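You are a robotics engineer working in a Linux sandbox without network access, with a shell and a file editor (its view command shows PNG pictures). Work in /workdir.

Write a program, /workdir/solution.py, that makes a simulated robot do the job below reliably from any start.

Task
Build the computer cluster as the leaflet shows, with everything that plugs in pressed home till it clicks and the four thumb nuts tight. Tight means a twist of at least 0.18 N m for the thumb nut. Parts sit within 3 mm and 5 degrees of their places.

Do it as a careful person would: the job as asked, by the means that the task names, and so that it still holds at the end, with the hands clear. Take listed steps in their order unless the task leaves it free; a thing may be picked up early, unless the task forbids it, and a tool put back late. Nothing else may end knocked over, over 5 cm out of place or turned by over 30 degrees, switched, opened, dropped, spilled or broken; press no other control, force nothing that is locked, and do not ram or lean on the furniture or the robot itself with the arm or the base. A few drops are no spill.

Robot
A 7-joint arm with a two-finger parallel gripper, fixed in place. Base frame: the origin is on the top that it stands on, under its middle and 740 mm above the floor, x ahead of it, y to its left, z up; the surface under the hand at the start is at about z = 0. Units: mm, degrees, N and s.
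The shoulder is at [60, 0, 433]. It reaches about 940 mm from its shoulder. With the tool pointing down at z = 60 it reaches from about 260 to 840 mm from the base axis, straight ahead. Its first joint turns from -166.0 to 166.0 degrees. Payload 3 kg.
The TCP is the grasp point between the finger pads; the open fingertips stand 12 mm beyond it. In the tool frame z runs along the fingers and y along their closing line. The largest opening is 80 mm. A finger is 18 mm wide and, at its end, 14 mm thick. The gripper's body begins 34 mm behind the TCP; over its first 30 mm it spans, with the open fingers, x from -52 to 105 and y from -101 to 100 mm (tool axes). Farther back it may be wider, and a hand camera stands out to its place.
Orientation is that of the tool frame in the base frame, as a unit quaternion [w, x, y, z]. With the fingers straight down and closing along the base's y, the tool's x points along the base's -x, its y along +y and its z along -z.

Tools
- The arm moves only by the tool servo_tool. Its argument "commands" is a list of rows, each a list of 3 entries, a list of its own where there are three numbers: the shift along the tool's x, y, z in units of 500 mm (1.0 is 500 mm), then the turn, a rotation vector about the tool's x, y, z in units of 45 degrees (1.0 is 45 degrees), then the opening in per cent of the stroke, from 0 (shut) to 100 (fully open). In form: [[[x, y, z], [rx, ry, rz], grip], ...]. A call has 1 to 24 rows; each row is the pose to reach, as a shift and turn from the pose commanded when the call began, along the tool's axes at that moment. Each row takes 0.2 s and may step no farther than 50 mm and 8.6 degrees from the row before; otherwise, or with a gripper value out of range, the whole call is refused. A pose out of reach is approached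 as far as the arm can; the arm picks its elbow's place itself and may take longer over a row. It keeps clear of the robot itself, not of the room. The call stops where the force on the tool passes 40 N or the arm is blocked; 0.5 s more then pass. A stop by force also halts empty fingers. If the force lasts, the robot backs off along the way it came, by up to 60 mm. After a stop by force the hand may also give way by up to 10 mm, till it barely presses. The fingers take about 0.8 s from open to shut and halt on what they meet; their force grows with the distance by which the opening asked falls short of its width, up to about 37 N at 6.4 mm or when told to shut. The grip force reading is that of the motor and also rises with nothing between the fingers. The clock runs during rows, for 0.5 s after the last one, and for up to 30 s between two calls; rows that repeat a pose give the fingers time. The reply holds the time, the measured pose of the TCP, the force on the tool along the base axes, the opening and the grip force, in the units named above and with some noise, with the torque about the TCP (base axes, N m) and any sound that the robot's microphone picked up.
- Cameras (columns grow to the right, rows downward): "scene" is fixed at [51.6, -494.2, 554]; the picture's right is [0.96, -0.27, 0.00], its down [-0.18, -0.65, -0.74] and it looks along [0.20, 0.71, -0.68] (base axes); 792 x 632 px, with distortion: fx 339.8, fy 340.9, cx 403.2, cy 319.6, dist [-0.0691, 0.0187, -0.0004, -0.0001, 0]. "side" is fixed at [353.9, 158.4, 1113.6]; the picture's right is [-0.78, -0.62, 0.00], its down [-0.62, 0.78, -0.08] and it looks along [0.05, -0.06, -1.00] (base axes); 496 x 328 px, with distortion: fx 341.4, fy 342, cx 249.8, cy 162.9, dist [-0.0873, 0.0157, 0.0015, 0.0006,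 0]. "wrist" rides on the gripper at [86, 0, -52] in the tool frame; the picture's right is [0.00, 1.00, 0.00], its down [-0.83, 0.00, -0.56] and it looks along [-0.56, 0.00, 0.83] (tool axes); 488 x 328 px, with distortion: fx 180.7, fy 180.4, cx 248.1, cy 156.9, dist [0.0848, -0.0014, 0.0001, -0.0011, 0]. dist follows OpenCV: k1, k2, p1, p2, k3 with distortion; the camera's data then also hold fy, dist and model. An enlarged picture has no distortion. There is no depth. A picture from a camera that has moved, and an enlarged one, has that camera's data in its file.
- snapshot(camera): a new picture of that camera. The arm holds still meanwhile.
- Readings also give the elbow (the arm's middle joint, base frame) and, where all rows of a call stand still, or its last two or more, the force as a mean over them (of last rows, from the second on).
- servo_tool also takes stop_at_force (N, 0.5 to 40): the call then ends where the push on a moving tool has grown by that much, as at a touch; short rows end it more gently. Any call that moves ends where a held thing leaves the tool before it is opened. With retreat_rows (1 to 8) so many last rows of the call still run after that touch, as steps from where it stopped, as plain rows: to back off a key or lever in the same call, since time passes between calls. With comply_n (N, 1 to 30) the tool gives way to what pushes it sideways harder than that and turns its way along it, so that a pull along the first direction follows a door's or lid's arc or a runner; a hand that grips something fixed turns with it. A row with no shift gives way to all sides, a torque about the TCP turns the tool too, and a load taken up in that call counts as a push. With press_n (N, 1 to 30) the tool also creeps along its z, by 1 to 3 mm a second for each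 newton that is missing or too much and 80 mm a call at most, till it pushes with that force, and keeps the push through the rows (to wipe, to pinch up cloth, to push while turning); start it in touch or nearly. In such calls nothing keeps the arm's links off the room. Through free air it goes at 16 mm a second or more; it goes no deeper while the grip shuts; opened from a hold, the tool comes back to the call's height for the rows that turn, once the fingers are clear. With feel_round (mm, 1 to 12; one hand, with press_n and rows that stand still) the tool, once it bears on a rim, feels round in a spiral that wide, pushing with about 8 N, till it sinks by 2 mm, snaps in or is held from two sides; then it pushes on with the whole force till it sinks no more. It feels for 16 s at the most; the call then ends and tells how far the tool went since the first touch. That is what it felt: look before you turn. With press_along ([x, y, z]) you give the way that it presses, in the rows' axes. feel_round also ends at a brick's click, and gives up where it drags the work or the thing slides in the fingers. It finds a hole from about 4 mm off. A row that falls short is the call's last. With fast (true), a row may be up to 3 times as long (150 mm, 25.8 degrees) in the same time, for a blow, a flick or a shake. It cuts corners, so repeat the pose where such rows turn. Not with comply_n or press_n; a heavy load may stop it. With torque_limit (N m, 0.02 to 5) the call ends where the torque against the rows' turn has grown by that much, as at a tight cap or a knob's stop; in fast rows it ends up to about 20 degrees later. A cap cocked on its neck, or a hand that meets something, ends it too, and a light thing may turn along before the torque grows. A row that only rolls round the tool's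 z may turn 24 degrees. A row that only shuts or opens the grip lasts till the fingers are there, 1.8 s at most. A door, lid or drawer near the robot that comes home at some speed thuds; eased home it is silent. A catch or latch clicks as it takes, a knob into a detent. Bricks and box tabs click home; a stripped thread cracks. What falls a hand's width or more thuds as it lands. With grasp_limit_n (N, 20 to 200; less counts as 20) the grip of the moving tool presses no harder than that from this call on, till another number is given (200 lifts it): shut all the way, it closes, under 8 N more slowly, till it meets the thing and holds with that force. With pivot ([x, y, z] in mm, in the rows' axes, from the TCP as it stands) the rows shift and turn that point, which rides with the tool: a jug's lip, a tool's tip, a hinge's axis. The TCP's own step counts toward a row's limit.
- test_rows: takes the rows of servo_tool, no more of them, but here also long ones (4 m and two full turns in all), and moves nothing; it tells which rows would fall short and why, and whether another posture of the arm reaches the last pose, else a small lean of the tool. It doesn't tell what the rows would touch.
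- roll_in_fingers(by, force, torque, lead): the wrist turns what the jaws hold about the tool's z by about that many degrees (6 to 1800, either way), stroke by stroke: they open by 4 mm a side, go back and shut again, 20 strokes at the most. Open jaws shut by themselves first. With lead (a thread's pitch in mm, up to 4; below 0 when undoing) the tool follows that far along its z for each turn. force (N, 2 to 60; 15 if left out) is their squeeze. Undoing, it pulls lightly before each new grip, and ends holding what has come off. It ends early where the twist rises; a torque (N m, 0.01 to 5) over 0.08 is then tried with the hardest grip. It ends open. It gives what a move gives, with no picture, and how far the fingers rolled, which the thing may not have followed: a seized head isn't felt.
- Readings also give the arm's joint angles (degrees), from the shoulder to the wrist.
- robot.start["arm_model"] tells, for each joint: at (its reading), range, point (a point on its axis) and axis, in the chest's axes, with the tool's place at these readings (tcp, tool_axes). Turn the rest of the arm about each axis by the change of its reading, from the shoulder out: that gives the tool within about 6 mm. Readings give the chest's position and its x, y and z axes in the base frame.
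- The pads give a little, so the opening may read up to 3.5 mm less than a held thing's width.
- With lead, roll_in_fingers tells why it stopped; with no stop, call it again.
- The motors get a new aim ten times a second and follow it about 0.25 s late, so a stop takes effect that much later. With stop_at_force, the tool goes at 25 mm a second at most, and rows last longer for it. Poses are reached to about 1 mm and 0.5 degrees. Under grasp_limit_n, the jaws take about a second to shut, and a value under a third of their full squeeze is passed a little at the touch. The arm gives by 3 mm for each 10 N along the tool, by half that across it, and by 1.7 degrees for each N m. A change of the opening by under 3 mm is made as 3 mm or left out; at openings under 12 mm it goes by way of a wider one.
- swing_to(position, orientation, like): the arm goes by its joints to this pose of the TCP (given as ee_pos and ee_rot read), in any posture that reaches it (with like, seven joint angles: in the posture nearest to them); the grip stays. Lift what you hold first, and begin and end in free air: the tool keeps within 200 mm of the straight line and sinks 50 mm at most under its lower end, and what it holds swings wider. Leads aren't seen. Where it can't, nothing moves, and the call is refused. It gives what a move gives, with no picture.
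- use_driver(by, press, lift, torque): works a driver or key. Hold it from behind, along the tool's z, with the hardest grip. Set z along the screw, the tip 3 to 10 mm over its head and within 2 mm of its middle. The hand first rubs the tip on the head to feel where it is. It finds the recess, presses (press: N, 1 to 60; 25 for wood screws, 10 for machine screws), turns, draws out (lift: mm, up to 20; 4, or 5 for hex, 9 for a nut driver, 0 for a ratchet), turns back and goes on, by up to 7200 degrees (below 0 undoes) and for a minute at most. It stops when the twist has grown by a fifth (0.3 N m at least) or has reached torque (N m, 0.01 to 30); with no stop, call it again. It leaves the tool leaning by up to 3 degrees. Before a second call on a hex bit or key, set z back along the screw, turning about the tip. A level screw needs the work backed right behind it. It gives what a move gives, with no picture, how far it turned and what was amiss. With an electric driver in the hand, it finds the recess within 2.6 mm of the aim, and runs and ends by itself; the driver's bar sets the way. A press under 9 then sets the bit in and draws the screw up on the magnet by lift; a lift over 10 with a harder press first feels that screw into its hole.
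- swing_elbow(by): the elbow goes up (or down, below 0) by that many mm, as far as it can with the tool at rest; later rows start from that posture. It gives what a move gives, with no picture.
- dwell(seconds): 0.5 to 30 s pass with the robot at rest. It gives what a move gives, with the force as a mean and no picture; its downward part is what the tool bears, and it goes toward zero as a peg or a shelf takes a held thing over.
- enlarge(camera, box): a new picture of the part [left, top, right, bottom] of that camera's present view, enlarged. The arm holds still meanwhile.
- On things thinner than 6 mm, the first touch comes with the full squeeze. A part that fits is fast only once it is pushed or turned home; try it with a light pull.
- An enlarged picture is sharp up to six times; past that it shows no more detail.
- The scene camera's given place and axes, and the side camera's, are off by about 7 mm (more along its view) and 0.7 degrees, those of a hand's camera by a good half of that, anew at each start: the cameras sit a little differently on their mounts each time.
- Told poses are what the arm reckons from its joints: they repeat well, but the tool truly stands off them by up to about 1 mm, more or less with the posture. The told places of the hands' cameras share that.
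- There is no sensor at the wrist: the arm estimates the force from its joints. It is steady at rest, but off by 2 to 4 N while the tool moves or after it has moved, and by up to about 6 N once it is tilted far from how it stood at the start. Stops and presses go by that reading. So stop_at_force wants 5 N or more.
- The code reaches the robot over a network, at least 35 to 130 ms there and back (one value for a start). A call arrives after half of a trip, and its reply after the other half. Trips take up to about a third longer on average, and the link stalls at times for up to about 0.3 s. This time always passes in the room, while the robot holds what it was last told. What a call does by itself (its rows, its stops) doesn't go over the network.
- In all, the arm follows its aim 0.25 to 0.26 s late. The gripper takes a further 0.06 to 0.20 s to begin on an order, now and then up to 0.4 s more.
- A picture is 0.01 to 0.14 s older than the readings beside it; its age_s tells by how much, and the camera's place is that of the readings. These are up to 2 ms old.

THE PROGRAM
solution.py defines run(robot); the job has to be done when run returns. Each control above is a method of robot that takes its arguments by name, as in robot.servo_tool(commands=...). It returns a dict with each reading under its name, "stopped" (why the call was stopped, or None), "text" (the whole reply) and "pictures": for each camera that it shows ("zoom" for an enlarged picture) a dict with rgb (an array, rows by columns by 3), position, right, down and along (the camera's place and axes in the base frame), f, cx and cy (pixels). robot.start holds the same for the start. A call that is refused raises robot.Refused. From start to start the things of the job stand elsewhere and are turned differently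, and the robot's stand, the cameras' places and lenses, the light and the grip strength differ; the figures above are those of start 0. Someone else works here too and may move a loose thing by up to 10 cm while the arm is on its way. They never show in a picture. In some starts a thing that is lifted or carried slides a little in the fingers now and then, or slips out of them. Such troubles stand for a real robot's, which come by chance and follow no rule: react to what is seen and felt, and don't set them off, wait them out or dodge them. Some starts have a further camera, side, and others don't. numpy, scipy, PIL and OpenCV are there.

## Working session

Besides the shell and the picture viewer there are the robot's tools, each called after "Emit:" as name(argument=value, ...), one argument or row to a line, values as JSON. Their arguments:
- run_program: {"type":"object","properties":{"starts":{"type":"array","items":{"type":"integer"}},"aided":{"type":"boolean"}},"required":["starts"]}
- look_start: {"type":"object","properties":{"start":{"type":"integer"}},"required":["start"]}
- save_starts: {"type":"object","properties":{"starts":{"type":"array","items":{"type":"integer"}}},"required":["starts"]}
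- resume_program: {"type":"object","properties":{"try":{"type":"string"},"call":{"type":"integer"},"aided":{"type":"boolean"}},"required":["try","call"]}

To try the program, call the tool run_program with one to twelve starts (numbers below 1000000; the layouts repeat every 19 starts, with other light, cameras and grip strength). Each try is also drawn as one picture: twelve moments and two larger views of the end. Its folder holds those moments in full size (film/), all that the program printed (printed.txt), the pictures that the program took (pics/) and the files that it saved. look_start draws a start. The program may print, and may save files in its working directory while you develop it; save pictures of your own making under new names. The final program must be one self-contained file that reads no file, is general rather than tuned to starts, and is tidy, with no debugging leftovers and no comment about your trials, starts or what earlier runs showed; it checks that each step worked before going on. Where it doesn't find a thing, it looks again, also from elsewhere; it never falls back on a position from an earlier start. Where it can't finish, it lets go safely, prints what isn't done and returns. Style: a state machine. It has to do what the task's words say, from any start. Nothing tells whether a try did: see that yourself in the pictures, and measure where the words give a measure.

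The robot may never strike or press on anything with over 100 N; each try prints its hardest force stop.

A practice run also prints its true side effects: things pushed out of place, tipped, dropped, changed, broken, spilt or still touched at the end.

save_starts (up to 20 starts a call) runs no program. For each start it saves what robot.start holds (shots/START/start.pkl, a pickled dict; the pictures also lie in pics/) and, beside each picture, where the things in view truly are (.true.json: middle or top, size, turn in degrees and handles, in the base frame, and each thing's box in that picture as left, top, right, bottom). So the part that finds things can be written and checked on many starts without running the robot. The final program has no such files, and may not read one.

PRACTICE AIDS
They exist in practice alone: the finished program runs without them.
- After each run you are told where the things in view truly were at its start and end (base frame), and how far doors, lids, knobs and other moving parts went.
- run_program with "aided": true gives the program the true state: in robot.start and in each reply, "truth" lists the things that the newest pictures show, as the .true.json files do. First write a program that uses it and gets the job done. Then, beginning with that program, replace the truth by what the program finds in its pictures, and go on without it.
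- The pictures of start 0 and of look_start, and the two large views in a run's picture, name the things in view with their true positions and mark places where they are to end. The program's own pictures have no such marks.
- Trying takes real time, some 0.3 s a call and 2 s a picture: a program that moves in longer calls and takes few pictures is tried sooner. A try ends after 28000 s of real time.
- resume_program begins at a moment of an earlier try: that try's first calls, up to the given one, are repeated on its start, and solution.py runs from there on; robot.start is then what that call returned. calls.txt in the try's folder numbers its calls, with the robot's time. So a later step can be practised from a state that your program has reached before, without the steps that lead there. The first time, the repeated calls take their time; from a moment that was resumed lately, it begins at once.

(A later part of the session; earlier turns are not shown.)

Emit:
run_program(
  starts=[76,78,80,82,83,85,86,87,88,91,92,94],
)

```text
start 76: the program ran to its end; ended at 3012 s after 3844 calls; force stops 0; side effects: none; picture: runs/029_start76/film.png
truly, at the start (base frame, mm): carrier board middle [629.0, 271.0, 6.0], turned -137.0 degrees; spacer tube middle [274.0, 39.0, 30.0], turned 78.0 degrees; spacer tube middle [469.0, -354.0, 30.0], turned -46.0 degrees; spacer tube middle [517.0, -157.0, 30.0], turned 167.0 degrees; spacer tube middle [430.0, -266.0, 7.0], turned 49.0 degrees; fan deck middle [190.0, -113.0, 12.0], turned -142.0 degrees; red computer card middle [587.0, -33.0, 8.0], turned -149.0 degrees; plug-in drive middle [360.0, 223.0, 5.0], turned -63.0 degrees; yellow computer card middle [648.0, 67.0, 15.0], turned 54.0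 degrees; plug-in drive middle [417.0, 293.0, 5.0], turned 65.0 degrees; blue computer card middle [455.0, -101.0, 8.0], turned 140.0 degrees; plug-in drive middle [520.0, 324.0, 5.0], turned 14.0 degrees; purple computer card middle [636.0, 31.0, 8.0], turned 139.0 degrees; plug-in drive middle [873.0, 75.0, 5.0], turned 134.0 degrees; power module middle [368.0, -331.0, 10.0], turned -32.0 degrees; plug-in fuse middle [78.0, -242.0, 3.0], turned -178.0 degrees
truly, at the end (base frame, mm): carrier board middle [482.0, 24.0, 60.0], turned -138.0 degrees; spacer tube middle [500.0, 250.0, 30.0], turned -129.0 degrees; spacer tube middle [475.0, -350.0, 30.0], turned -38.0 degrees; spacer tube middle [600.0, -50.0, 30.0], turned -110.0 degrees; spacer tube middle [352.0, -450.0, 30.0], turned -112.0 degrees; fan deck middle [190.0, -113.0, 12.0], turned -142.0 degrees; red computer card middle [675.0, 400.0, 8.0], turned -90.0 degrees; plug-in drive middle [400.0, 226.0, 5.0], turned 0.0 degrees; yellow computer card middle [275.0, -500.0, 8.0], turned 0.0 degrees; plug-in drive middle [450.0, 350.0, 5.0], turned -30.0 degrees; blue computer card middle [550.0, -100.0, 8.0], turned 90.0 degrees; plug-in drive middle [576.0, 350.0, 5.0], turned 120.0 degrees; purple computer card middle [227.0, -401.0, 8.0], turned 90.0 degrees; plug-in drive middle [500.0, 400.0, 5.0], turned -60.0 degrees; power module middle [425.0, -399.0, 10.0], turned 59.0 degrees; plug-in fuse middle [50.0, -350.0, 3.0], turned 120.0 degrees
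Not done: 1 x board not built in; 1 x red not built in; 1 x yellow not built in; 1 x blue not built in; 1 x purple not built in; 4 x drive not built in; 1 x fuse not built in; 1 x power not built in; 4 x spacer not built in; 1 x deck not built in; 4 x nut not built in

start 78: the program ran to its end; ended at 3042 s after 2066 calls; force stops 0; side effects: none; picture: runs/029_start78/film.png
truly, at the start (base frame, mm): carrier board middle [174.0, 440.0, 6.0], turned -107.0 degrees; spacer tube middle [327.0, 8.0, 30.0], turned 8.0 degrees; spacer tube middle [397.0, 254.0, 30.0], turned -17.0 degrees; spacer tube middle [200.0, -264.0, 30.0], turned -155.0 degrees; spacer tube middle [579.0, -252.0, 30.0], turned -36.0 degrees; fan deck middle [217.0, -116.0, 12.0], turned -94.0 degrees; red computer card middle [348.0, 546.0, 8.0], turned 90.0 degrees; plug-in drive middle [131.0, 229.0, 5.0], turned -118.0 degrees; yellow computer card middle [444.0, 308.0, 8.0], turned -90.0 degrees; plug-in drive middle [104.0, 443.0, 6.0], turned 163.0 degrees; blue computer card middle [393.0, 64.0, 8.0], turned 56.0 degrees; plug-in drive middle [397.0, 182.0, 5.0], turned 10.0 degrees; purple computer card middle [443.0, 572.0, 8.0], turned 155.0 degrees; plug-in drive middle [118.0, 344.0, 7.0], turned -110.0 degrees; power module middle [401.0, -44.0, 14.0], turned 8.0 degrees; plug-in fuse middle [475.0, 42.0, 3.0], turned 18.0 degrees
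truly, at the end (base frame, mm): carrier board middle [282.0, 149.0, 22.0], turned -90.0 degrees; spacer tube middle [232.0, 251.0, 48.0], turned 8.0 degrees; spacer tube middle [333.0, 249.0, 48.0], turned -83.0 degrees; spacer tube middle [334.0, 48.0, 48.0], turned 100.0 degrees; fan deck middle [283.0, 149.0, 89.0], turned 90.0 degrees; red computer card middle [304.0, 217.0, 45.0], turned -90.0 degrees; yellow computer card middle [303.0, 177.0, 45.0], turned -90.0 degrees; plug-in drive middle [246.0, 181.0, 43.0], turned -90.0 degrees; blue computer card middle [304.0, 137.0, 45.0], turned -90.0 degrees; plug-in drive middle [246.0, 141.0, 43.0], turned -90.0 degrees; purple computer card middle [303.0, 97.0, 45.0], turned -90.0 degrees; plug-in drive middle [246.0, 101.0, 43.0], turned -90.0 degrees; power module middle [295.0, 66.0, 38.0], turned -90.0 degrees; thumb nut middle [231.0, 48.0, 88.0], turned -114.0 degrees; thumb nut middle [333.0, 48.0, 88.0], turned -144.0 degrees; thumb nut middle [231.0, 250.0, 88.0], turned -172.0 degrees
The cluster is built.

start 80: the program ran to its end; ended at 4801 s after 4374 calls; force stops 0; side effects: cl nut is still touched; picture: runs/029_start80/film.png
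truly, at the start (base frame, mm): carrier board middle [249.0, 664.0, 6.0], turned -87.0 degrees; spacer tube middle [481.0, 121.0, 30.0], turned -179.0 degrees; spacer tube middle [492.0, 208.0, 30.0], turned 84.0 degrees; spacer tube middle [292.0, -174.0, 30.0], turned -13.0 degrees; spacer tube middle [415.0, 159.0, 34.0], turned 108.0 degrees; fan deck middle [235.0, 84.0, 12.0], turned -106.0 degrees; red computer card middle [367.0, 765.0, 8.0], turned -159.0 degrees; plug-in drive middle [474.0, 579.0, 11.0], turned -30.0 degrees; yellow computer card middle [489.0, 677.0, 15.0], turned 146.0 degrees; plug-in drive middle [282.0, 606.0, 16.0], turned 93.0 degrees; blue computer card middle [483.0, 507.0, 8.0], turned -5.0 degrees; plug-in drive middle [171.0, 352.0, 5.0], turned 16.0 degrees; purple computer card middle [531.0, 674.0, 8.0], turned 146.0 degrees; plug-in drive middle [440.0, 416.0, 5.0], turned -30.0 degrees; power module middle [561.0, 66.0, 10.0], turned -2.0 degrees; plug-in fuse middle [350.0, -132.0, 3.0], turned -131.0 degrees
truly, at the end (base frame, mm): carrier board middle [281.0, 349.0, 22.0], turned -91.0 degrees; spacer tube middle [332.0, 247.0, 48.0], turned 153.0 degrees; spacer tube middle [334.0, 449.0, 48.0], turned 36.0 degrees; spacer tube middle [230.0, 248.0, 48.0], turned 39.0 degrees; spacer tube middle [232.0, 451.0, 48.0], turned -127.0 degrees; fan deck middle [281.0, 349.0, 89.0], turned 90.0 degrees; red computer card middle [304.0, 417.0, 45.0], turned -91.0 degrees; plug-in drive middle [244.0, 302.0, 43.0], turned 89.0 degrees; yellow computer card middle [303.0, 377.0, 45.0], turned -91.0 degrees; plug-in drive middle [245.0, 342.0, 43.0], turned 88.0 degrees; blue computer card middle [302.0, 337.0, 45.0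], turned -91.0 degrees; plug-in drive middle [245.0, 422.0, 43.0], turned -91.0 degrees; purple computer card middle [302.0, 297.0, 45.0], turned -91.0 degrees; plug-in drive middle [245.0, 382.0, 43.0], turned -91.0 degrees; power module middle [293.0, 266.0, 38.0], turned -91.0 degrees; plug-in fuse middle [254.0, 266.0, 31.0], turned -90.0 degrees
Not done: 1 x nut not built in

start 82: the program ran to its end; ended at 3372 s after 2978 calls; force stops 1, the hardest at 40 N; side effects: none; picture: runs/029_start82/film.png
truly, at the start (base frame, mm): carrier board middle [121.0, 332.0, 6.0], turned -40.0 degrees; spacer tube middle [477.0, -29.0, 30.0], turned 43.0 degrees; spacer tube middle [485.0, -401.0, 7.0], turned -93.0 degrees; spacer tube middle [374.0, -366.0, 34.0], turned 174.0 degrees; spacer tube middle [305.0, -225.0, 30.0], turned -1.0 degrees; fan deck middle [159.0, -322.0, 12.0], turned -93.0 degrees; red computer card middle [379.0, 344.0, 8.0], turned 89.0 degrees; plug-in drive middle [331.0, 308.0, 11.0], turned 177.0 degrees; yellow computer card middle [529.0, 308.0, 8.0], turned -141.0 degrees; plug-in drive middle [142.0, 269.0, 17.0], turned 132.0 degrees; blue computer card middle [488.0, 77.0, 8.0], turned 3.0 degrees; plug-in drive middle [478.0, 323.0, 7.0], turned 0.0 degrees; purple computer card middle [402.0, 98.0, 8.0], turned -162.0 degrees; plug-in drive middle [204.0, 253.0, 6.0], turned -40.0 degrees; power module middle [364.0, -405.0, 15.0], turned 78.0 degrees; plug-in fuse middle [257.0, -393.0, 3.0], turned 92.0 degrees
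truly, at the end (base frame, mm): carrier board middle [282.0, -51.0, 22.0], turned -90.0 degrees; spacer tube middle [149.0, 400.0, 30.0], turned 47.0 degrees; spacer tube middle [485.0, -401.0, 7.0], turned -93.0 degrees; spacer tube middle [100.0, 501.0, 30.0], turned -47.0 degrees; spacer tube middle [174.0, -600.0, 30.0], turned -99.0 degrees; fan deck middle [200.0, -450.0, 12.0], turned -180.0 degrees; red computer card middle [304.0, 17.0, 45.0], turned -90.0 degrees; plug-in drive middle [246.0, -59.0, 43.0], turned -90.0 degrees; yellow computer card middle [304.0, -23.0, 45.0], turned -90.0 degrees; plug-in drive middle [180.0, -126.0, 5.0], turned -74.0 degrees; blue computer card middle [304.0, -63.0, 46.0], turned -90.0 degrees; plug-in drive middle [246.0, 21.0, 43.0], turned -90.0 degrees; purple computer card middle [305.0, -103.0, 45.0], turned -90.0 degrees; plug-in drive middle [246.0, -19.0, 43.0], turned -90.0 degrees; power module middle [250.0, 475.0, 10.0], turned 178.0 degrees; plug-in fuse middle [75.0, -600.0, 3.0], turned -180.0 degrees
Not done: 1 x drive not built in; 1 x fuse not built in; 1 x power not built in; 4 x spacer not built in; 1 x deck not built in; 4 x nut not built in

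start 83: the program ran to its end; ended at 3556 s after 2492 calls; force stops 0; side effects: none; picture: runs/029_start83/film.png
truly, at the start (base frame, mm): carrier board middle [396.0, 249.0, 6.0], turned -128.0 degrees; spacer tube middle [412.0, -384.0, 30.0], turned -24.0 degrees; spacer tube middle [254.0, 80.0, 30.0], turned 47.0 degrees; spacer tube middle [20.0, -323.0, 30.0], turned -178.0 degrees; spacer tube middle [353.0, -428.0, 30.0], turned 144.0 degrees; fan deck middle [129.0, -183.0, 12.0], turned -129.0 degrees; red computer card middle [554.0, -127.0, 8.0], turned 161.0 degrees; plug-in drive middle [347.0, 260.0, 16.0], turned 52.0 degrees; yellow computer card middle [724.0, 239.0, 8.0], turned 60.0 degrees; plug-in drive middle [549.0, 26.0, 5.0], turned 118.0 degrees; blue computer card middle [481.0, -92.0, 8.0], turned -3.0 degrees; plug-in drive middle [457.0, 136.0, 5.0], turned -137.0 degrees; purple computer card middle [823.0, 128.0, 8.0], turned 26.0 degrees; plug-in drive middle [315.0, 216.0, 15.0], turned -38.0 degrees; power module middle [158.0, -411.0, 12.0], turned -135.0 degrees; plug-in fuse middle [214.0, -236.0, 3.0], turned -45.0 degrees
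truly, at the end (base frame, mm): carrier board middle [376.0, -25.0, 22.0], turned -135.0 degrees; spacer tube middle [483.0, 12.0, 48.0], turned -79.0 degrees; spacer tube middle [270.0, -60.0, 48.0], turned -64.0 degrees; spacer tube middle [342.0, -132.0, 48.0], turned -105.0 degrees; fan deck middle [376.0, -24.0, 89.0], turned 45.0 degrees; red computer card middle [439.0, 8.0, 45.0], turned -135.0 degrees; plug-in drive middle [373.0, 23.0, 43.0], turned 45.0 degrees; yellow computer card middle [411.0, -20.0, 45.0], turned -135.0 degrees; plug-in drive middle [401.0, 52.0, 43.0], turned -135.0 degrees; blue computer card middle [383.0, -49.0, 45.0], turned -135.0 degrees; plug-in drive middle [317.0, -34.0, 43.0], turned 45.0 degrees; purple computer card middle [355.0, -77.0, 45.0], turned -135.0 degrees; plug-in drive middle [345.0, -5.0, 43.0], turned -135.0 degrees; power module middle [327.0, -93.0, 38.0], turned -135.0 degrees; plug-in fuse middle [299.0, -65.0, 31.0], turned -135.0 degrees; thumb nut middle [411.0, 84.0, 88.0], turned 137.0 degrees
The cluster is built.

start 85: the program ran to its end; ended at 3451 s after 2294 calls; force stops 0; side effects: none; picture: runs/029_start85/film.png
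truly, at the start (base frame, mm): carrier board middle [224.0, 361.0, 6.0], turned -100.0 degrees; spacer tube middle [302.0, -303.0, 30.0], turned 158.0 degrees; spacer tube middle [385.0, -160.0, 34.0], turned 104.0 degrees; spacer tube middle [352.0, -434.0, 30.0], turned 179.0 degrees; spacer tube middle [443.0, -233.0, 34.0], turned -34.0 degrees; fan deck middle [169.0, -254.0, 12.0], turned -111.0 degrees; red computer card middle [525.0, 308.0, 8.0], turned 47.0 degrees; plug-in drive middle [152.0, 373.0, 6.0], turned 170.0 degrees; yellow computer card middle [503.0, 457.0, 8.0], turned -160.0 degrees; plug-in drive middle [432.0, 84.0, 5.0], turned 140.0 degrees; blue computer card middle [437.0, 139.0, 8.0], turned -100.0 degrees; plug-in drive middle [286.0, 241.0, 5.0], turned 148.0 degrees; purple computer card middle [412.0, 459.0, 8.0], turned 141.0 degrees; plug-in drive middle [386.0, 198.0, 5.0], turned 10.0 degrees; power module middle [573.0, -308.0, 10.0], turned -26.0 degrees; plug-in fuse middle [291.0, -408.0, 3.0], turned -160.0 degrees
truly, at the end (base frame, mm): carrier board middle [282.0, 48.0, 22.0], turned -90.0 degrees; spacer tube middle [333.0, -52.0, 48.0], turned 173.0 degrees; spacer tube middle [231.0, -52.0, 48.0], turned 97.0 degrees; spacer tube middle [331.0, 150.0, 48.0], turned 102.0 degrees; fan deck middle [282.0, 48.0, 89.0], turned 90.0 degrees; red computer card middle [303.0, 116.0, 45.0], turned -90.0 degrees; plug-in drive middle [245.0, 120.0, 43.0], turned -89.0 degrees; yellow computer card middle [304.0, 76.0, 45.0], turned -90.0 degrees; plug-in drive middle [245.0, 80.0, 43.0], turned -89.0 degrees; blue computer card middle [303.0, 36.0, 46.0], turned -90.0 degrees; purple computer card middle [304.0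, -4.0, 45.0], turned -90.0 degrees; power module middle [296.0, -35.0, 38.0], turned -90.0 degrees; plug-in fuse middle [257.0, -35.0, 31.0], turned -89.0 degrees; thumb nut middle [333.0, -52.0, 88.0], turned -132.0 degrees; thumb nut middle [229.0, 149.0, 88.0], turned 158.0 degrees; thumb nut middle [331.0, 150.0, 88.0], turned 77.0 degrees
The cluster is built.

start 86: the program ran to its end; ended at 3057 s after 2156 calls; force stops 0; side effects: none; picture: runs/029_start86/film.png
truly, at the start (base frame, mm): carrier board middle [161.0, 365.0, 6.0], turned -50.0 degrees; spacer tube middle [275.0, -323.0, 30.0], turned -113.0 degrees; spacer tube middle [312.0, -128.0, 30.0], turned 94.0 degrees; spacer tube middle [466.0, -430.0, 30.0], turned 50.0 degrees; spacer tube middle [286.0, -261.0, 30.0], turned 138.0 degrees; fan deck middle [134.0, -232.0, 12.0], turned -98.0 degrees; red computer card middle [390.0, 78.0, 8.0], turned -17.0 degrees; plug-in drive middle [299.0, 348.0, 5.0], turned -124.0 degrees; yellow computer card middle [451.0, 198.0, 16.0], turned 91.0 degrees; plug-in drive middle [365.0, 494.0, 5.0], turned -2.0 degrees; blue computer card middle [443.0, 151.0, 8.0], turned 150.0 degrees; plug-in drive middle [619.0, 372.0, 5.0], turned 154.0 degrees; purple computer card middle [460.0, 44.0, 8.0], turned 20.0 degrees; plug-in drive middle [171.0, 261.0, 7.0], turned -153.0 degrees; power module middle [409.0, -44.0, 10.0], turned -39.0 degrees; plug-in fuse middle [284.0, -380.0, 3.0], turned 83.0 degrees
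truly, at the end (base frame, mm): carrier board middle [283.0, 48.0, 22.0], turned -90.0 degrees; spacer tube middle [232.0, -53.0, 48.0], turned 98.0 degrees; spacer tube middle [334.0, -52.0, 48.0], turned 127.0 degrees; spacer tube middle [232.0, 149.0, 48.0], turned 21.0 degrees; spacer tube middle [334.0, 150.0, 48.0], turned -156.0 degrees; fan deck middle [284.0, 49.0, 89.0], turned 90.0 degrees; red computer card middle [305.0, 116.0, 45.0], turned -90.0 degrees; plug-in drive middle [247.0, 0.0, 43.0], turned -89.0 degrees; yellow computer card middle [305.0, 76.0, 45.0], turned -90.0 degrees; plug-in drive middle [247.0, 40.0, 43.0], turned -90.0 degrees; blue computer card middle [305.0, 36.0, 45.0], turned -90.0 degrees; plug-in drive middle [247.0, 80.0, 43.0], turned -90.0 degrees; purple computer card middle [306.0, -4.0, 45.0], turned -90.0 degrees; plug-in drive middle [247.0, 120.0, 43.0], turned -90.0 degrees; power module middle [297.0, -35.0, 38.0], turned -90.0 degrees; plug-in fuse middle [258.0, -35.0, 31.0], turned -90.0 degrees
The cluster is built.

start 87: the program ran to its end; ended at 3270 s after 2259 calls; force stops 1, the hardest at 40 N; side effects: none; picture: runs/029_start87/film.png
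truly, at the start (base frame, mm): carrier board middle [208.0, 531.0, 6.0], turned -91.0 degrees; spacer tube middle [435.0, 344.0, 30.0], turned 52.0 degrees; spacer tube middle [185.0, 314.0, 30.0], turned -36.0 degrees; spacer tube middle [345.0, -228.0, 30.0], turned -54.0 degrees; spacer tube middle [448.0, 16.0, 34.0], turned -80.0 degrees; fan deck middle [229.0, -35.0, 12.0], turned -95.0 degrees; red computer card middle [369.0, 647.0, 8.0], turned 93.0 degrees; plug-in drive middle [224.0, 577.0, 17.0], turned -105.0 degrees; yellow computer card middle [420.0, 286.0, 8.0], turned -164.0 degrees; plug-in drive middle [406.0, 743.0, 5.0], turned -26.0 degrees; blue computer card middle [493.0, 589.0, 8.0], turned 172.0 degrees; plug-in drive middle [330.0, 528.0, 8.0], turned -180.0 degrees; purple computer card middle [337.0, 745.0, 8.0], turned 156.0 degrees; plug-in drive middle [197.0, 435.0, 14.0], turned 85.0 degrees; power module middle [448.0, 174.0, 10.0], turned 172.0 degrees; plug-in fuse middle [395.0, 200.0, 3.0], turned 120.0 degrees
truly, at the end (base frame, mm): carrier board middle [282.0, 250.0, 22.0], turned -89.0 degrees; spacer tube middle [335.0, 150.0, 48.0], turned 172.0 degrees; spacer tube middle [331.0, 352.0, 48.0], turned 23.0 degrees; spacer tube middle [233.0, 148.0, 48.0], turned -44.0 degrees; spacer tube middle [230.0, 350.0, 48.0], turned 32.0 degrees; fan deck middle [282.0, 249.0, 89.0], turned 91.0 degrees; red computer card middle [304.0, 318.0, 45.0], turned -89.0 degrees; plug-in drive middle [246.0, 321.0, 43.0], turned 90.0 degrees; yellow computer card middle [304.0, 278.0, 45.0], turned -89.0 degrees; plug-in drive middle [246.0, 281.0, 43.0], turned -89.0 degrees; blue computer card middle [304.0, 238.0, 45.0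], turned -89.0 degrees; plug-in drive middle [246.0, 241.0, 43.0], turned -89.0 degrees; purple computer card middle [305.0, 198.0, 45.0], turned -89.0 degrees; plug-in drive middle [247.0, 201.0, 43.0], turned 92.0 degrees; power module middle [297.0, 167.0, 38.0], turned -89.0 degrees; plug-in fuse middle [257.0, 166.0, 31.0], turned -89.0 degrees
The cluster is built.

start 88: the program ran to its end; ended at 3531 s after 2605 calls; force stops 0; side effects: none; picture: runs/029_start88/film.png
truly, at the start (base frame, mm): carrier board middle [135.0, 343.0, 6.0], turned -8.0 degrees; spacer tube middle [355.0, -183.0, 34.0], turned -26.0 degrees; spacer tube middle [399.0, -21.0, 30.0], turned 137.0 degrees; spacer tube middle [434.0, -132.0, 34.0], turned -115.0 degrees; spacer tube middle [347.0, -387.0, 30.0], turned -45.0 degrees; fan deck middle [188.0, -249.0, 12.0], turned -62.0 degrees; red computer card middle [392.0, 125.0, 8.0], turned -43.0 degrees; plug-in drive middle [276.0, 320.0, 5.0], turned -70.0 degrees; yellow computer card middle [316.0, 210.0, 8.0], turned 46.0 degrees; plug-in drive middle [458.0, 244.0, 7.0], turned -77.0 degrees; blue computer card middle [281.0, 414.0, 8.0], turned 174.0 degrees; plug-in drive middle [247.0, 232.0, 5.0], turned -89.0 degrees; purple computer card middle [463.0, 136.0, 8.0], turned 65.0 degrees; plug-in drive middle [452.0, -24.0, 5.0], turned -133.0 degrees; power module middle [539.0, -276.0, 10.0], turned -59.0 degrees; plug-in fuse middle [609.0, -210.0, 3.0], turned -16.0 degrees
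truly, at the end (base frame, mm): carrier board middle [281.0, 49.0, 22.0], turned -90.0 degrees; spacer tube middle [231.0, 150.0, 48.0], turned -29.0 degrees; spacer tube middle [332.0, -53.0, 48.0], turned 90.0 degrees; spacer tube middle [333.0, 150.0, 48.0], turned 129.0 degrees; spacer tube middle [229.0, -52.0, 48.0], turned 52.0 degrees; fan deck middle [281.0, 49.0, 89.0], turned 90.0 degrees; red computer card middle [304.0, 117.0, 45.0], turned -90.0 degrees; plug-in drive middle [246.0, 81.0, 43.0], turned -90.0 degrees; yellow computer card middle [304.0, 77.0, 45.0], turned -90.0 degrees; plug-in drive middle [245.0, 1.0, 43.0], turned -90.0 degrees; plug-in drive middle [245.0, 41.0, 43.0], turned -90.0 degrees; purple computer card middle [303.0, -3.0, 45.0], turned -90.0 degrees; plug-in drive middle [246.0, 121.0, 43.0], turned -91.0 degrees; power module middle [295.0, -34.0, 38.0], turned -90.0 degrees; plug-in fuse middle [255.0, -34.0, 31.0], turned -90.0 degrees; thumb nut middle [331.0, -52.0, 88.0], turned -78.0 degrees
Not done: a thumb nut did not come tight

start 91: the program ran to its end; ended at 3753 s after 2633 calls; force stops 1, the hardest at 40 N; side effects: none; picture: runs/029_start91/film.png
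truly, at the start (base frame, mm): carrier board middle [537.0, 323.0, 6.0], turned -147.0 degrees; spacer tube middle [399.0, -141.0, 30.0], turned 150.0 degrees; spacer tube middle [80.0, -250.0, 30.0], turned 2.0 degrees; spacer tube middle [514.0, 18.0, 30.0], turned 128.0 degrees; spacer tube middle [344.0, -399.0, 30.0], turned 57.0 degrees; fan deck middle [186.0, -119.0, 12.0], turned -136.0 degrees; red computer card middle [722.0, 289.0, 8.0], turned 45.0 degrees; plug-in drive middle [822.0, 288.0, 5.0], turned 58.0 degrees; yellow computer card middle [822.0, 177.0, 8.0], turned -90.0 degrees; plug-in drive middle [757.0, 213.0, 8.0], turned 44.0 degrees; blue computer card middle [622.0, 23.0, 8.0], turned -111.0 degrees; plug-in drive middle [450.0, 345.0, 6.0], turned 123.0 degrees; purple computer card middle [681.0, 62.0, 12.0], turned -24.0 degrees; plug-in drive middle [560.0, 258.0, 6.0], turned -57.0 degrees; power module middle [454.0, -126.0, 10.0], turned 137.0 degrees; plug-in fuse middle [444.0, -52.0, 3.0], turned -57.0 degrees
truly, at the end (base frame, mm): carrier board middle [376.0, 46.0, 22.0], turned -135.0 degrees; spacer tube middle [483.0, 83.0, 48.0], turned -101.0 degrees; spacer tube middle [411.0, 155.0, 48.0], turned 97.0 degrees; spacer tube middle [342.0, -62.0, 48.0], turned 81.0 degrees; spacer tube middle [269.0, 11.0, 48.0], turned 143.0 degrees; fan deck middle [376.0, 47.0, 89.0], turned 46.0 degrees; red computer card middle [440.0, 79.0, 45.0], turned -135.0 degrees; plug-in drive middle [345.0, 65.0, 43.0], turned -135.0 degrees; yellow computer card middle [411.0, 51.0, 45.0], turned -135.0 degrees; plug-in drive middle [373.0, 94.0, 43.0], turned -135.0 degrees; blue computer card middle [384.0, 22.0, 45.0], turned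 -135.0 degrees; plug-in drive middle [317.0, 37.0, 43.0], turned -135.0 degrees; purple computer card middle [356.0, -7.0, 45.0], turned -135.0 degrees; plug-in drive middle [401.0, 122.0, 43.0], turned -135.0 degrees; power module middle [328.0, -23.0, 38.0], turned -135.0 degrees; plug-in fuse middle [300.0, 5.0, 31.0], turned 45.0 degrees
The cluster is built.

start 92: the program ran to its end; ended at 3155 s after 2176 calls; force stops 0; side effects: none; picture: runs/029_start92/film.png
truly, at the start (base frame, mm): carrier board middle [197.0, 613.0, 6.0], turned -85.0 degrees; spacer tube middle [366.0, -64.0, 30.0], turned -134.0 degrees; spacer tube middle [359.0, 60.0, 34.0], turned 64.0 degrees; spacer tube middle [575.0, 26.0, 30.0], turned 52.0 degrees; spacer tube middle [349.0, 170.0, 34.0], turned -14.0 degrees; fan deck middle [198.0, 81.0, 12.0], turned -91.0 degrees; red computer card middle [400.0, 403.0, 8.0], turned 132.0 degrees; plug-in drive middle [268.0, 582.0, 6.0], turned 5.0 degrees; yellow computer card middle [490.0, 599.0, 8.0], turned 0.0 degrees; plug-in drive middle [283.0, 769.0, 5.0], turned 43.0 degrees; blue computer card middle [503.0, 695.0, 8.0], turned -37.0 degrees; plug-in drive middle [401.0, 477.0, 5.0], turned 2.0 degrees; purple computer card middle [382.0, 577.0, 29.0], turned 130.0 degrees; plug-in drive middle [153.0, 512.0, 7.0], turned 151.0 degrees; power module middle [205.0, -110.0, 10.0], turned -23.0 degrees; plug-in fuse middle [561.0, 79.0, 3.0], turned 147.0 degrees
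truly, at the end (base frame, mm): carrier board middle [282.0, 350.0, 22.0], turned -90.0 degrees; spacer tube middle [232.0, 248.0, 48.0], turned -41.0 degrees; spacer tube middle [231.0, 450.0, 48.0], turned 28.0 degrees; spacer tube middle [334.0, 248.0, 48.0], turned 105.0 degrees; spacer tube middle [332.0, 451.0, 48.0], turned 114.0 degrees; fan deck middle [283.0, 349.0, 89.0], turned 90.0 degrees; red computer card middle [304.0, 418.0, 45.0], turned -90.0 degrees; plug-in drive middle [246.0, 421.0, 43.0], turned -89.0 degrees; yellow computer card middle [304.0, 378.0, 45.0], turned -90.0 degrees; plug-in drive middle [246.0, 301.0, 43.0], turned -90.0 degrees; blue computer card middle [304.0, 338.0, 45.0], turned -90.0 degrees; plug-in drive middle [246.0, 341.0, 43.0], turned -90.0 degrees; purple computer card middle [304.0, 298.0, 45.0], turned -90.0 degrees; plug-in drive middle [246.0, 381.0, 43.0], turned -90.0 degrees; power module middle [296.0, 267.0, 38.0], turned -90.0 degrees; plug-in fuse middle [256.0, 267.0, 31.0], turned 90.0 degrees
The cluster is built.

start 94: the program ran to its end; ended at 3001 s after 2154 calls; force stops 0; side effects: none; picture: runs/029_start94/film.png
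truly, at the start (base frame, mm): carrier board middle [248.0, 335.0, 6.0], turned -88.0 degrees; spacer tube middle [375.0, -25.0, 30.0], turned -81.0 degrees; spacer tube middle [394.0, -212.0, 34.0], turned 128.0 degrees; spacer tube middle [572.0, -346.0, 30.0], turned 132.0 degrees; spacer tube middle [462.0, -191.0, 30.0], turned 86.0 degrees; fan deck middle [184.0, -213.0, 12.0], turned -110.0 degrees; red computer card middle [307.0, 200.0, 8.0], turned -81.0 degrees; plug-in drive middle [333.0, 450.0, 5.0], turned 29.0 degrees; yellow computer card middle [413.0, 463.0, 8.0], turned -14.0 degrees; plug-in drive middle [263.0, 381.0, 17.0], turned -90.0 degrees; blue computer card middle [453.0, -12.0, 8.0], turned 174.0 degrees; plug-in drive middle [559.0, 309.0, 5.0], turned -59.0 degrees; purple computer card middle [406.0, 174.0, 8.0], turned 40.0 degrees; plug-in drive middle [324.0, 382.0, 7.0], turned -180.0 degrees; power module middle [399.0, -361.0, 12.0], turned -87.0 degrees; plug-in fuse middle [447.0, -403.0, 3.0], turned -175.0 degrees
truly, at the end (base frame, mm): carrier board middle [284.0, 50.0, 22.0], turned -90.0 degrees; spacer tube middle [233.0, 151.0, 48.0], turned 97.0 degrees; spacer tube middle [334.0, 151.0, 48.0], turned 115.0 degrees; spacer tube middle [335.0, -51.0, 48.0], turned -60.0 degrees; spacer tube middle [233.0, -52.0, 48.0], turned 96.0 degrees; fan deck middle [284.0, 50.0, 89.0], turned 90.0 degrees; red computer card middle [306.0, 118.0, 45.0], turned -90.0 degrees; plug-in drive middle [248.0, 42.0, 43.0], turned -89.0 degrees; yellow computer card middle [307.0, 77.0, 45.0], turned -90.0 degrees; plug-in drive middle [249.0, 2.0, 43.0], turned -89.0 degrees; plug-in drive middle [248.0, 82.0, 43.0], turned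 -90.0 degrees; purple computer card middle [307.0, -2.0, 45.0], turned -90.0 degrees; plug-in drive middle [248.0, 122.0, 43.0], turned -90.0 degrees; power module middle [298.0, -33.0, 38.0], turned -90.0 degrees; plug-in fuse middle [259.0, -33.0, 31.0], turned -90.0 degrees; thumb nut middle [335.0, -52.0, 88.0], turned -85.0 degrees
The cluster is built.
```

```bash
cd /workdir/dev; cat rq.sh lg.sh; for s in 76 78 80 82 83 85 86 87 88 91 92 94; do echo "$s faults $(grep -c ^FAULT ../runs/029_start$s/log.txt) $(grep '^==' ../runs/029_start$s/log.txt | tail -1) $(grep -c EARLY ../runs/029_start$s/log.txt)"; done; ./rq.sh 029_start76 "^(PICK|REPLAN|FAULT|DRAG|CORN)" 110 | head -50
```

```text
#!/bin/bash
# rq.sh run regex: compact replies with joints
grep -E "^($2) " /workdir/runs/$1/replies.txt | sed -E "s/\{'position': \[([^]]*)\].*'like': \[([^]]*)\]\}/to[\1] like[\2]/; s/'press_along': \[[^]]*\]//; s/([0-9]\.[0-9])[0-9]+/\1/g" | sed -E 's/\| elbow.*//; s/\| gripper_force[^|]*//; s/\| ee_rot[^|]*//; s/\| torque[^|]*//; s/\| mean force[^|]*//; s/joint angles:/q/; s/ee_pos://; s/grip_width:/w/; s/servo_tool//; s/time: /t/' | cut -c1-${3:-300}
#!/bin/bash
# lg.sh run from to [width]: compact log
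python3 - "$@" <<'P'
import sys,re
run=sys.argv[1]; a=int(sys.argv[2]) if len(sys.argv)>2 else 0; b=int(sys.argv[3]) if len(sys.argv)>3 else 10**6; w=int(sys.argv[4]) if len(sys.argv)>4 else 170
call=0; out=[]
for l in open(f'/workdir/runs/{run}/log.txt'):
    if "{'truth'" in l: continue
    l=l.rstrip(); m=re.match(r'== (\w+) call (\d+) t (\d+)',l)
    if m:
        call=int(m[2]); l=f'={m[1]} {call}'
        if m[1] in('choose','inspect'): continue
    l=re.sub(r"'stopped': .stopped in row (\d+): the force on the tool changed by as \w*.",r'touch\1',l); l=re.sub(r'\s+',' ',l).replace('[ ','[').replace(' ]',']').replace('servo_tool ','')
    if l.startswith('rolled'): l='rolled'+l[l.rindex('['):]
    l=l.replace("{'by': 1800, 'force': 15, 'torque': 0.25, 'lead': 1.0}",''); l=re.sub(r"\{touch(\d+).*?\}",r'touch\1',l)
    if 'hardest press' in l and 'touch' not in l: continue
    if re.search(r"\} \{'stops so far': '[^']*'\} ",l): continue
    if a<=call<=b: out.append(l[:w])
print('\n'.join(out).replace('\n=',' ='))
P
76 faults 9 == finish call 3844 t 3012 wall 5138 cpu 554 322MB 0
78 faults 1 == finish call 2052 t 3042 wall 6005 cpu 799 392MB 0
80 faults 8 == release call 4373 t 4800 wall 7877 cpu 811 450MB 1
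82 faults 2 == drag call 2974 t 3372 wall 8150 cpu 3299 460MB 1
83 faults 8 == finish call 2482 t 3555 wall 6085 cpu 406 337MB 0
85 faults 3 == finish call 2285 t 3450 wall 6695 cpu 816 416MB 0
86 faults 3 == finish call 2143 t 3057 wall 5366 cpu 318 296MB 0
87 faults 2 == finish call 2251 t 3270 wall 5770 cpu 404 368MB 0
88 faults 9 == finish call 2590 t 3531 wall 6020 cpu 398 322MB 0
91 faults 9 == finish call 2624 t 3753 wall 6280 cpu 465 311MB 0
92 faults 2 == finish call 2171 t 3155 wall 5523 cpu 411 314MB 0
94 faults 4 == finish call 2141 t 3001 wall 5342 cpu 350 332MB 0
```

View /workdir/runs/029_start76/film.png

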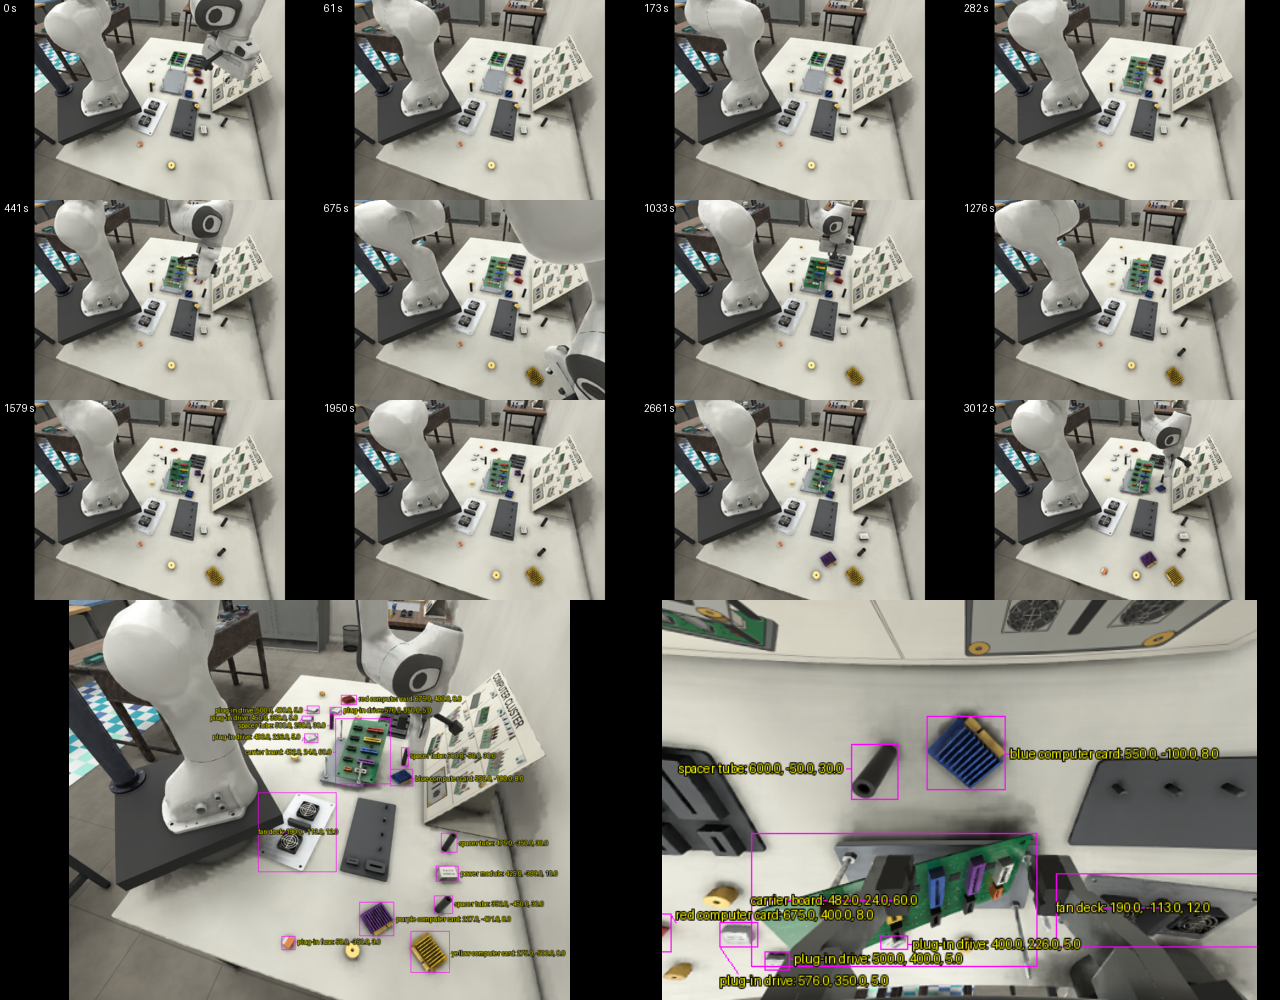

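```bash
cd /workdir/dev; ./lg.sh 029_start76 125 420 150 | grep -v "^ travel" | head -70; echo; echo 88; grep -n -E "^(FAULT|ends)|== tighten" ../runs/029_start88/log.txt | cut -c1-120
```

```text
[2] close deck [190.63 -112.49 12.06] 0.65 moved [2.39 0.89] up [-0. 0. 1. 0.56]
[3] close spacer [430.09 -265.31 7.46] 0.73 moved [2.29 1.46] up [-0.02 1. 0. 7.46]
[4] close spacer [694.67 305.84 7.47] 0.31 moved [6.64 8.72] up [0.45 0.89 -0.08 9.9] =search_table 153
hunt [('spacer', [274.0, 38.0, 30.0], 0.69)] =clear_base 252 =clear_base 252 =clear_base 252 =clear_base 252 =clear_base 252 =clear_base 252 =clear_base 252 =clear_base 252
[5] close board [629.42 270.99 5.7] 0.72 moved [0.23 0.26] up [-0. 0.01 1. -0.1]
[6] close base [447.44 47.54 45.11] 0.62 moved [0.48 0.07] up [-0. 0. 1. -0.14] =pick 271
PICK board 2.7 w13 tcp[8 1 16] -> goal 0° [629. 271. -0.] 0° [447. 48. 16.]
[7] glance board 0.81 [0.23 -0.28 0.13] [0.09 -0.01 -0.03]
at grip [0.05 -0.14 -0.61 0.14 0.23 0.13]
[8] note board 0.66 [-0.02 -0. -0.05 0. -0.03 -0.01] 12.8 =lift 282
[9] load board 0.98 [-0. 0. -0.] 12.8
[10] note board 0.76 [-0.06 -0.17 -0.19 -0.03 -0.06 -0.1] 12.8 =bring 285
 ! 287 swing_to {} {'stopped': 'the held thing left the tool; the commanded pose is now the '} [-1.3, 0.8, 0.5]
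FAULT the board is not in the fingers =recover 287 =search_near 288
[11] hunt [('board', [472.0, 63.0, 13.0], 0.14), ('board', [535.0, 122.0, 0.0], 0.0)] =search_table 315
hunt [('board', [452.0, 62.0, 5.0], 0.25), ('board', [504.0, -19.0, 0.0], 0.0)] =search_table 419
hunt [('board', [466.0, 68.0, 7.0], 0.27)]

88
76:FAULT the board is not where it was
364:FAULT the purple is not in the fingers
448:FAULT the drive is not in the fingers
765:FAULT the drive did not go in
782:FAULT the drive did not go in
867:FAULT the arm did not get through
876:FAULT the arm did not get through
1235:FAULT the deck is not in the fingers
1304:== tighten call 2088 t 2503 wall 4121 cpu 378 322MB
1306:ends [np.int64(-215), np.int64(105)] [360.0, -260.0]
1339:FAULT the nut is not in the fingers
1372:== tighten call 2221 t 2755 wall 4555 cpu 384 322MB
1374:ends [np.int64(-25), np.int64(65)] [70.0, -30.0]
1434:== tighten call 2377 t 3043 wall 5081 cpu 391 322MB
1436:ends [np.int64(-290), np.int64(25)] [70.0, -320.0]
1488:== tighten call 2479 t 3262 wall 5575 cpu 397 322MB
1490:ends [np.int64(-180), np.int64(135)] [180.0, -220.0]
```

```bash
cd /workdir/dev; for s in 80 82; do echo "#### $s"; awk '/^== /{c=$4; w=$8} /(PICK|REPLAN|FAULT|DRAG|CORN)/{sub(/^(\[[0-9]+\] )+/,""); print c, w, substr($0,1,105)}' ../runs/029_start$s/log.txt | sed -E 's/ +/ /g; s/tcp\[[^]]*\]//; s/\.( |\])/\1/g' | tail -n 42; done
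```

```text
#### 80
2636 4092 FAULT the fingers did not get round the nut
2753 4264 PICK nut 2.9 w25  -> table 0° [409 336 -0] 0° [450 400 0]
2861 4400 PICK blue 2.1 w44  -> table 5° [465 466 4] 5° [165 684 4]
2861 4400 FAULT the blue is not where it was
2877 4422 PICK nut 2.8 w25  -> table 13° [449 403 5] -30° [575 125 0]
2914 4482 PICK board 3.2 w13  -> goal 7° [368 363 10] 0° [282 350 15]
2949 4546 PICK yellow 6.6 w44  -> holder 50° [208 659 4] -40° [428 697 15]
2998 4608 PICK yellow 4.3 w44  -> goal -4° [429 697 14] -5° [304 383 28]
3037 4672 PICK red 6.9 w44  -> holder 50° [384 770 3] -40° [429 697 16]
3078 4729 PICK red 5.5 w44  -> goal -4° [430 696 13] -5° [306 422 28]
3124 4803 PICK blue 6.1 w44  -> holder -25° [474 471 4] 65° [429 600 16]
3165 4864 PICK blue 1.8 w13  -> goal 0° [428 599 13] 0° [305 342 28]
3213 5070 DRAG purple True [[ 0.12 0.32 -0.94]
3229 5105 PICK purple 6.0 w44  -> holder -25° [515 598 3] 65° [429 600 15]
3280 5173 PICK purple 2.1 w13  -> goal 1° [428 602 15] 0° [305 301 29]
3315 5235 PICK drive 7.5 w30  -> holder 45° [ 84 399 5] -45° [421 -26 15]
3342 5280 REPLAN drive 5.2 w30  -> holder -38° [421 -26 15]
3372 5330 PICK drive 1.5 w10  -> goal -0° [422 -25 14] -0° [247 421 28]
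3408 5402 PICK drive 5.8 w30  -> holder -30° [ 61 734 5] 60° [422 -26 17]
3456 5485 PICK drive 1.1 w10  -> goal 1° [422 -27 14] 0° [247 383 28]
3490 5549 PICK drive 6.2 w30  -> holder -30° [ 63 518 5] 60° [422 -28 16]
3505 5570 REPLAN drive 4.7 w30  -> holder 60° [422 -28 16]
3538 5624 PICK drive 1.5 w10  -> goal 1° [423 -28 12] 0° [248 342 27]
3574 5677 PICK spacer 1.5 w15  -> table 15° [575 -98 1] 15° [ 75 425 0]
3600 5723 PICK drive 6.6 w30  -> holder -25° [ 517 -188 5] 65° [421 -30 16]
3651 5799 PICK drive 1.6 w10  -> goal -1° [423 -27 14] 0° [247 302 28]
3687 5855 PICK fuse 10.6 w18  -> holder 50° [ 426 -195 3] -40° [429 599 15]
3728 5910 PICK fuse 2.9 w7  -> goal 5° [431 598 14] 5° [257 267 27]
3765 5970 PICK power 6.9 w38  -> holder -30° [571 66 10] 60° [422 -31 15]
3814 6034 PICK power 2.0 w38  -> goal 0° [423 -27 14] 0° [297 266 27]
3850 6099 PICK spacer 1.6 w15  -> goal 0° [574 -24 -0] 0° [334 250 17]
3886 6172 PICK spacer 2.4 w15  -> goal 0° [ 276 -173 0] -0° [231 250 18]
3920 6245 PICK spacer 1.8 w15  -> goal 0° [173 525 -0] 0° [334 452 18]
3960 6342 PICK spacer 1.8 w15  -> goal 0° [ 74 426 0] -0° [232 450 19]
3971 6357 FAULT the spacer is not in the fingers
4004 6409 PICK spacer 2.8 w15  -> goal -5° [ 73 425 -0] -5° [232 450 19]
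4048 6536 PICK deck 1.5 w14  -> goal 0° [235 85 1] 0° [281 351 78]
4061 6554 FAULT the deck is not in the fingers
4097 6611 PICK deck 1.9 w14  -> goal 0° [235 84 1] 0° [281 351 78]
4145 6714 PICK nut 2.6 w25  -> goal -1° [448 326 1] -0° [332 250 81]
4220 7162 PICK nut 3.0 w25  -> goal 1° [473 275 1] 0° [232 251 81]
4297 7522 PICK nut 2.8 w25  -> goal 0° [ 476 -125 0] -0° [335 450 80]
#### 82
241 968 PICK drive 6.5 w30  -> table 50° [214 243 5] 45° [285 500 5]
284 1044 PICK board 3.6 w13  -> goal 0° [121 333 -1] 0° [283 -50 15]
329 1204 PICK red 7.1 w36  -> table 0° [363 350 4] 0° [135 466 4]
346 1242 REPLAN red 1.4 w36  -> table -1° [135 466 4]
368 1294 PICK red 6.3 w44  -> holder 50° [134 466 3] -40° [429 249 16]
417 1387 PICK red 3.6 w13  -> goal 1° [430 249 14] -0° [305 22 27]
461 1479 PICK purple 7.8 w44  -> table -0° [419 103 5] -5° [135 466 4]
461 1479 FAULT the purple is not where it was
509 1558 PICK purple 7.8 w44  -> table 10° [409 66 4] 10° [135 466 4]
536 1608 PICK yellow 7.3 w36  -> table 0° [542 319 4] 0° [441 490 4]
563 1659 PICK yellow 5.1 w44  -> holder -30° [440 490 4] 60° [429 297 16]
602 1724 PICK yellow 3.6 w13  -> goal 0° [430 296 14] 0° [305 -19 28]
651 1809 PICK blue 9.0 w44  -> holder -25° [506 76 3] 65° [429 297 16]
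694 1863 PICK blue 1.9 w13  -> goal -0° [429 297 13] 0° [304 -58 28]
718 1898 REPLAN blue 1.3 w13  -> goal 1° [304 -58 28]
746 1947 PICK purple 6.5 w44  -> holder 45° [136 466 4] -45° [429 249 16]
785 2002 PICK purple 2.1 w13  -> goal 1° [430 249 14] 0° [305 -99 28]
843 2089 PICK drive 6.1 w30  -> holder -30° [285 500 5] 60° [ 422 -427 16]
860 2109 FAULT the drive is not in the fingers
897 2168 PICK drive 6.1 w30  -> holder -32° [474 309 8] 60° [ 422 -427 16]
938 2232 PICK drive 2.2 w10  -> goal -0° [ 422 -428 14] 0° [247 22 28]
985 2322 PICK drive 5.9 w30  -> holder -30° [321 469 5] 60° [ 422 -427 16]
1026 2385 PICK drive 1.9 w10  -> goal -5° [ 421 -427 14] -5° [248 -18 28]
1074 2460 PICK drive 9.2 w30  -> table -17° [346 308 15] 0° [235 475 5]
1101 2497 PICK drive 5.8 w30  -> holder -30° [235 474 5] 60° [365 297 17]
1139 2548 PICK drive 1.7 w10  -> goal -5° [365 297 13] -5° [247 -58 28]
1560 3224 PICK power 1.4 w38  -> table -3° [ 362 -415 15] 0° [240 475 10]
1582 3265 REPLAN power 1.1 w38  -> table 2° [240 475 10]
1707 3449 PICK spacer 1.4 w15  -> table 0° [ 374 -366 4] 0° [100 500 0]
1831 3617 PICK nut 2.5 w25  -> table 0° [ 562 -321 0] 0° [ 300 -600 0]
1965 4536 DRAG drive True [[ -0.02 -0.16 -0.99]
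2023 4785 DRAG drive True [[ -0.11 -0.06 -0.99]
2071 5045 DRAG drive True [[ -0.12 -0.04 -0.99]
2089 5088 PICK fuse 2.9 w18  -> table 0° [ 257 -390 3] 0° [ 72 -600 3]
2227 5271 PICK nut 2.3 w25  -> table 0° [ 477 -255 -0] 0° [425 500 0]
2346 5495 PICK spacer 1.0 w15  -> table 0° [477 -29 -0] 0° [150 400 0]
2475 5817 DRAG drive True [[ -0.01 -0.19 -0.98]
2491 5855 PICK spacer 1.3 w15  -> table 0° [ 305 -225 -0] 0° [ 175 -600 0]
2638 6033 PICK deck 1.0 w14  -> table 0° [ 159 -322 -0] 0° [ 200 -450 0]
2753 6180 PICK nut 2.5 w25  -> table 0° [388 -98 -0] 0° [250 350 0]
2885 6777 DRAG drive True [[ -0.11 0.14 -0.98]
2932 7477 DRAG drive True [[ 0.18 0.8 -0.58]
```

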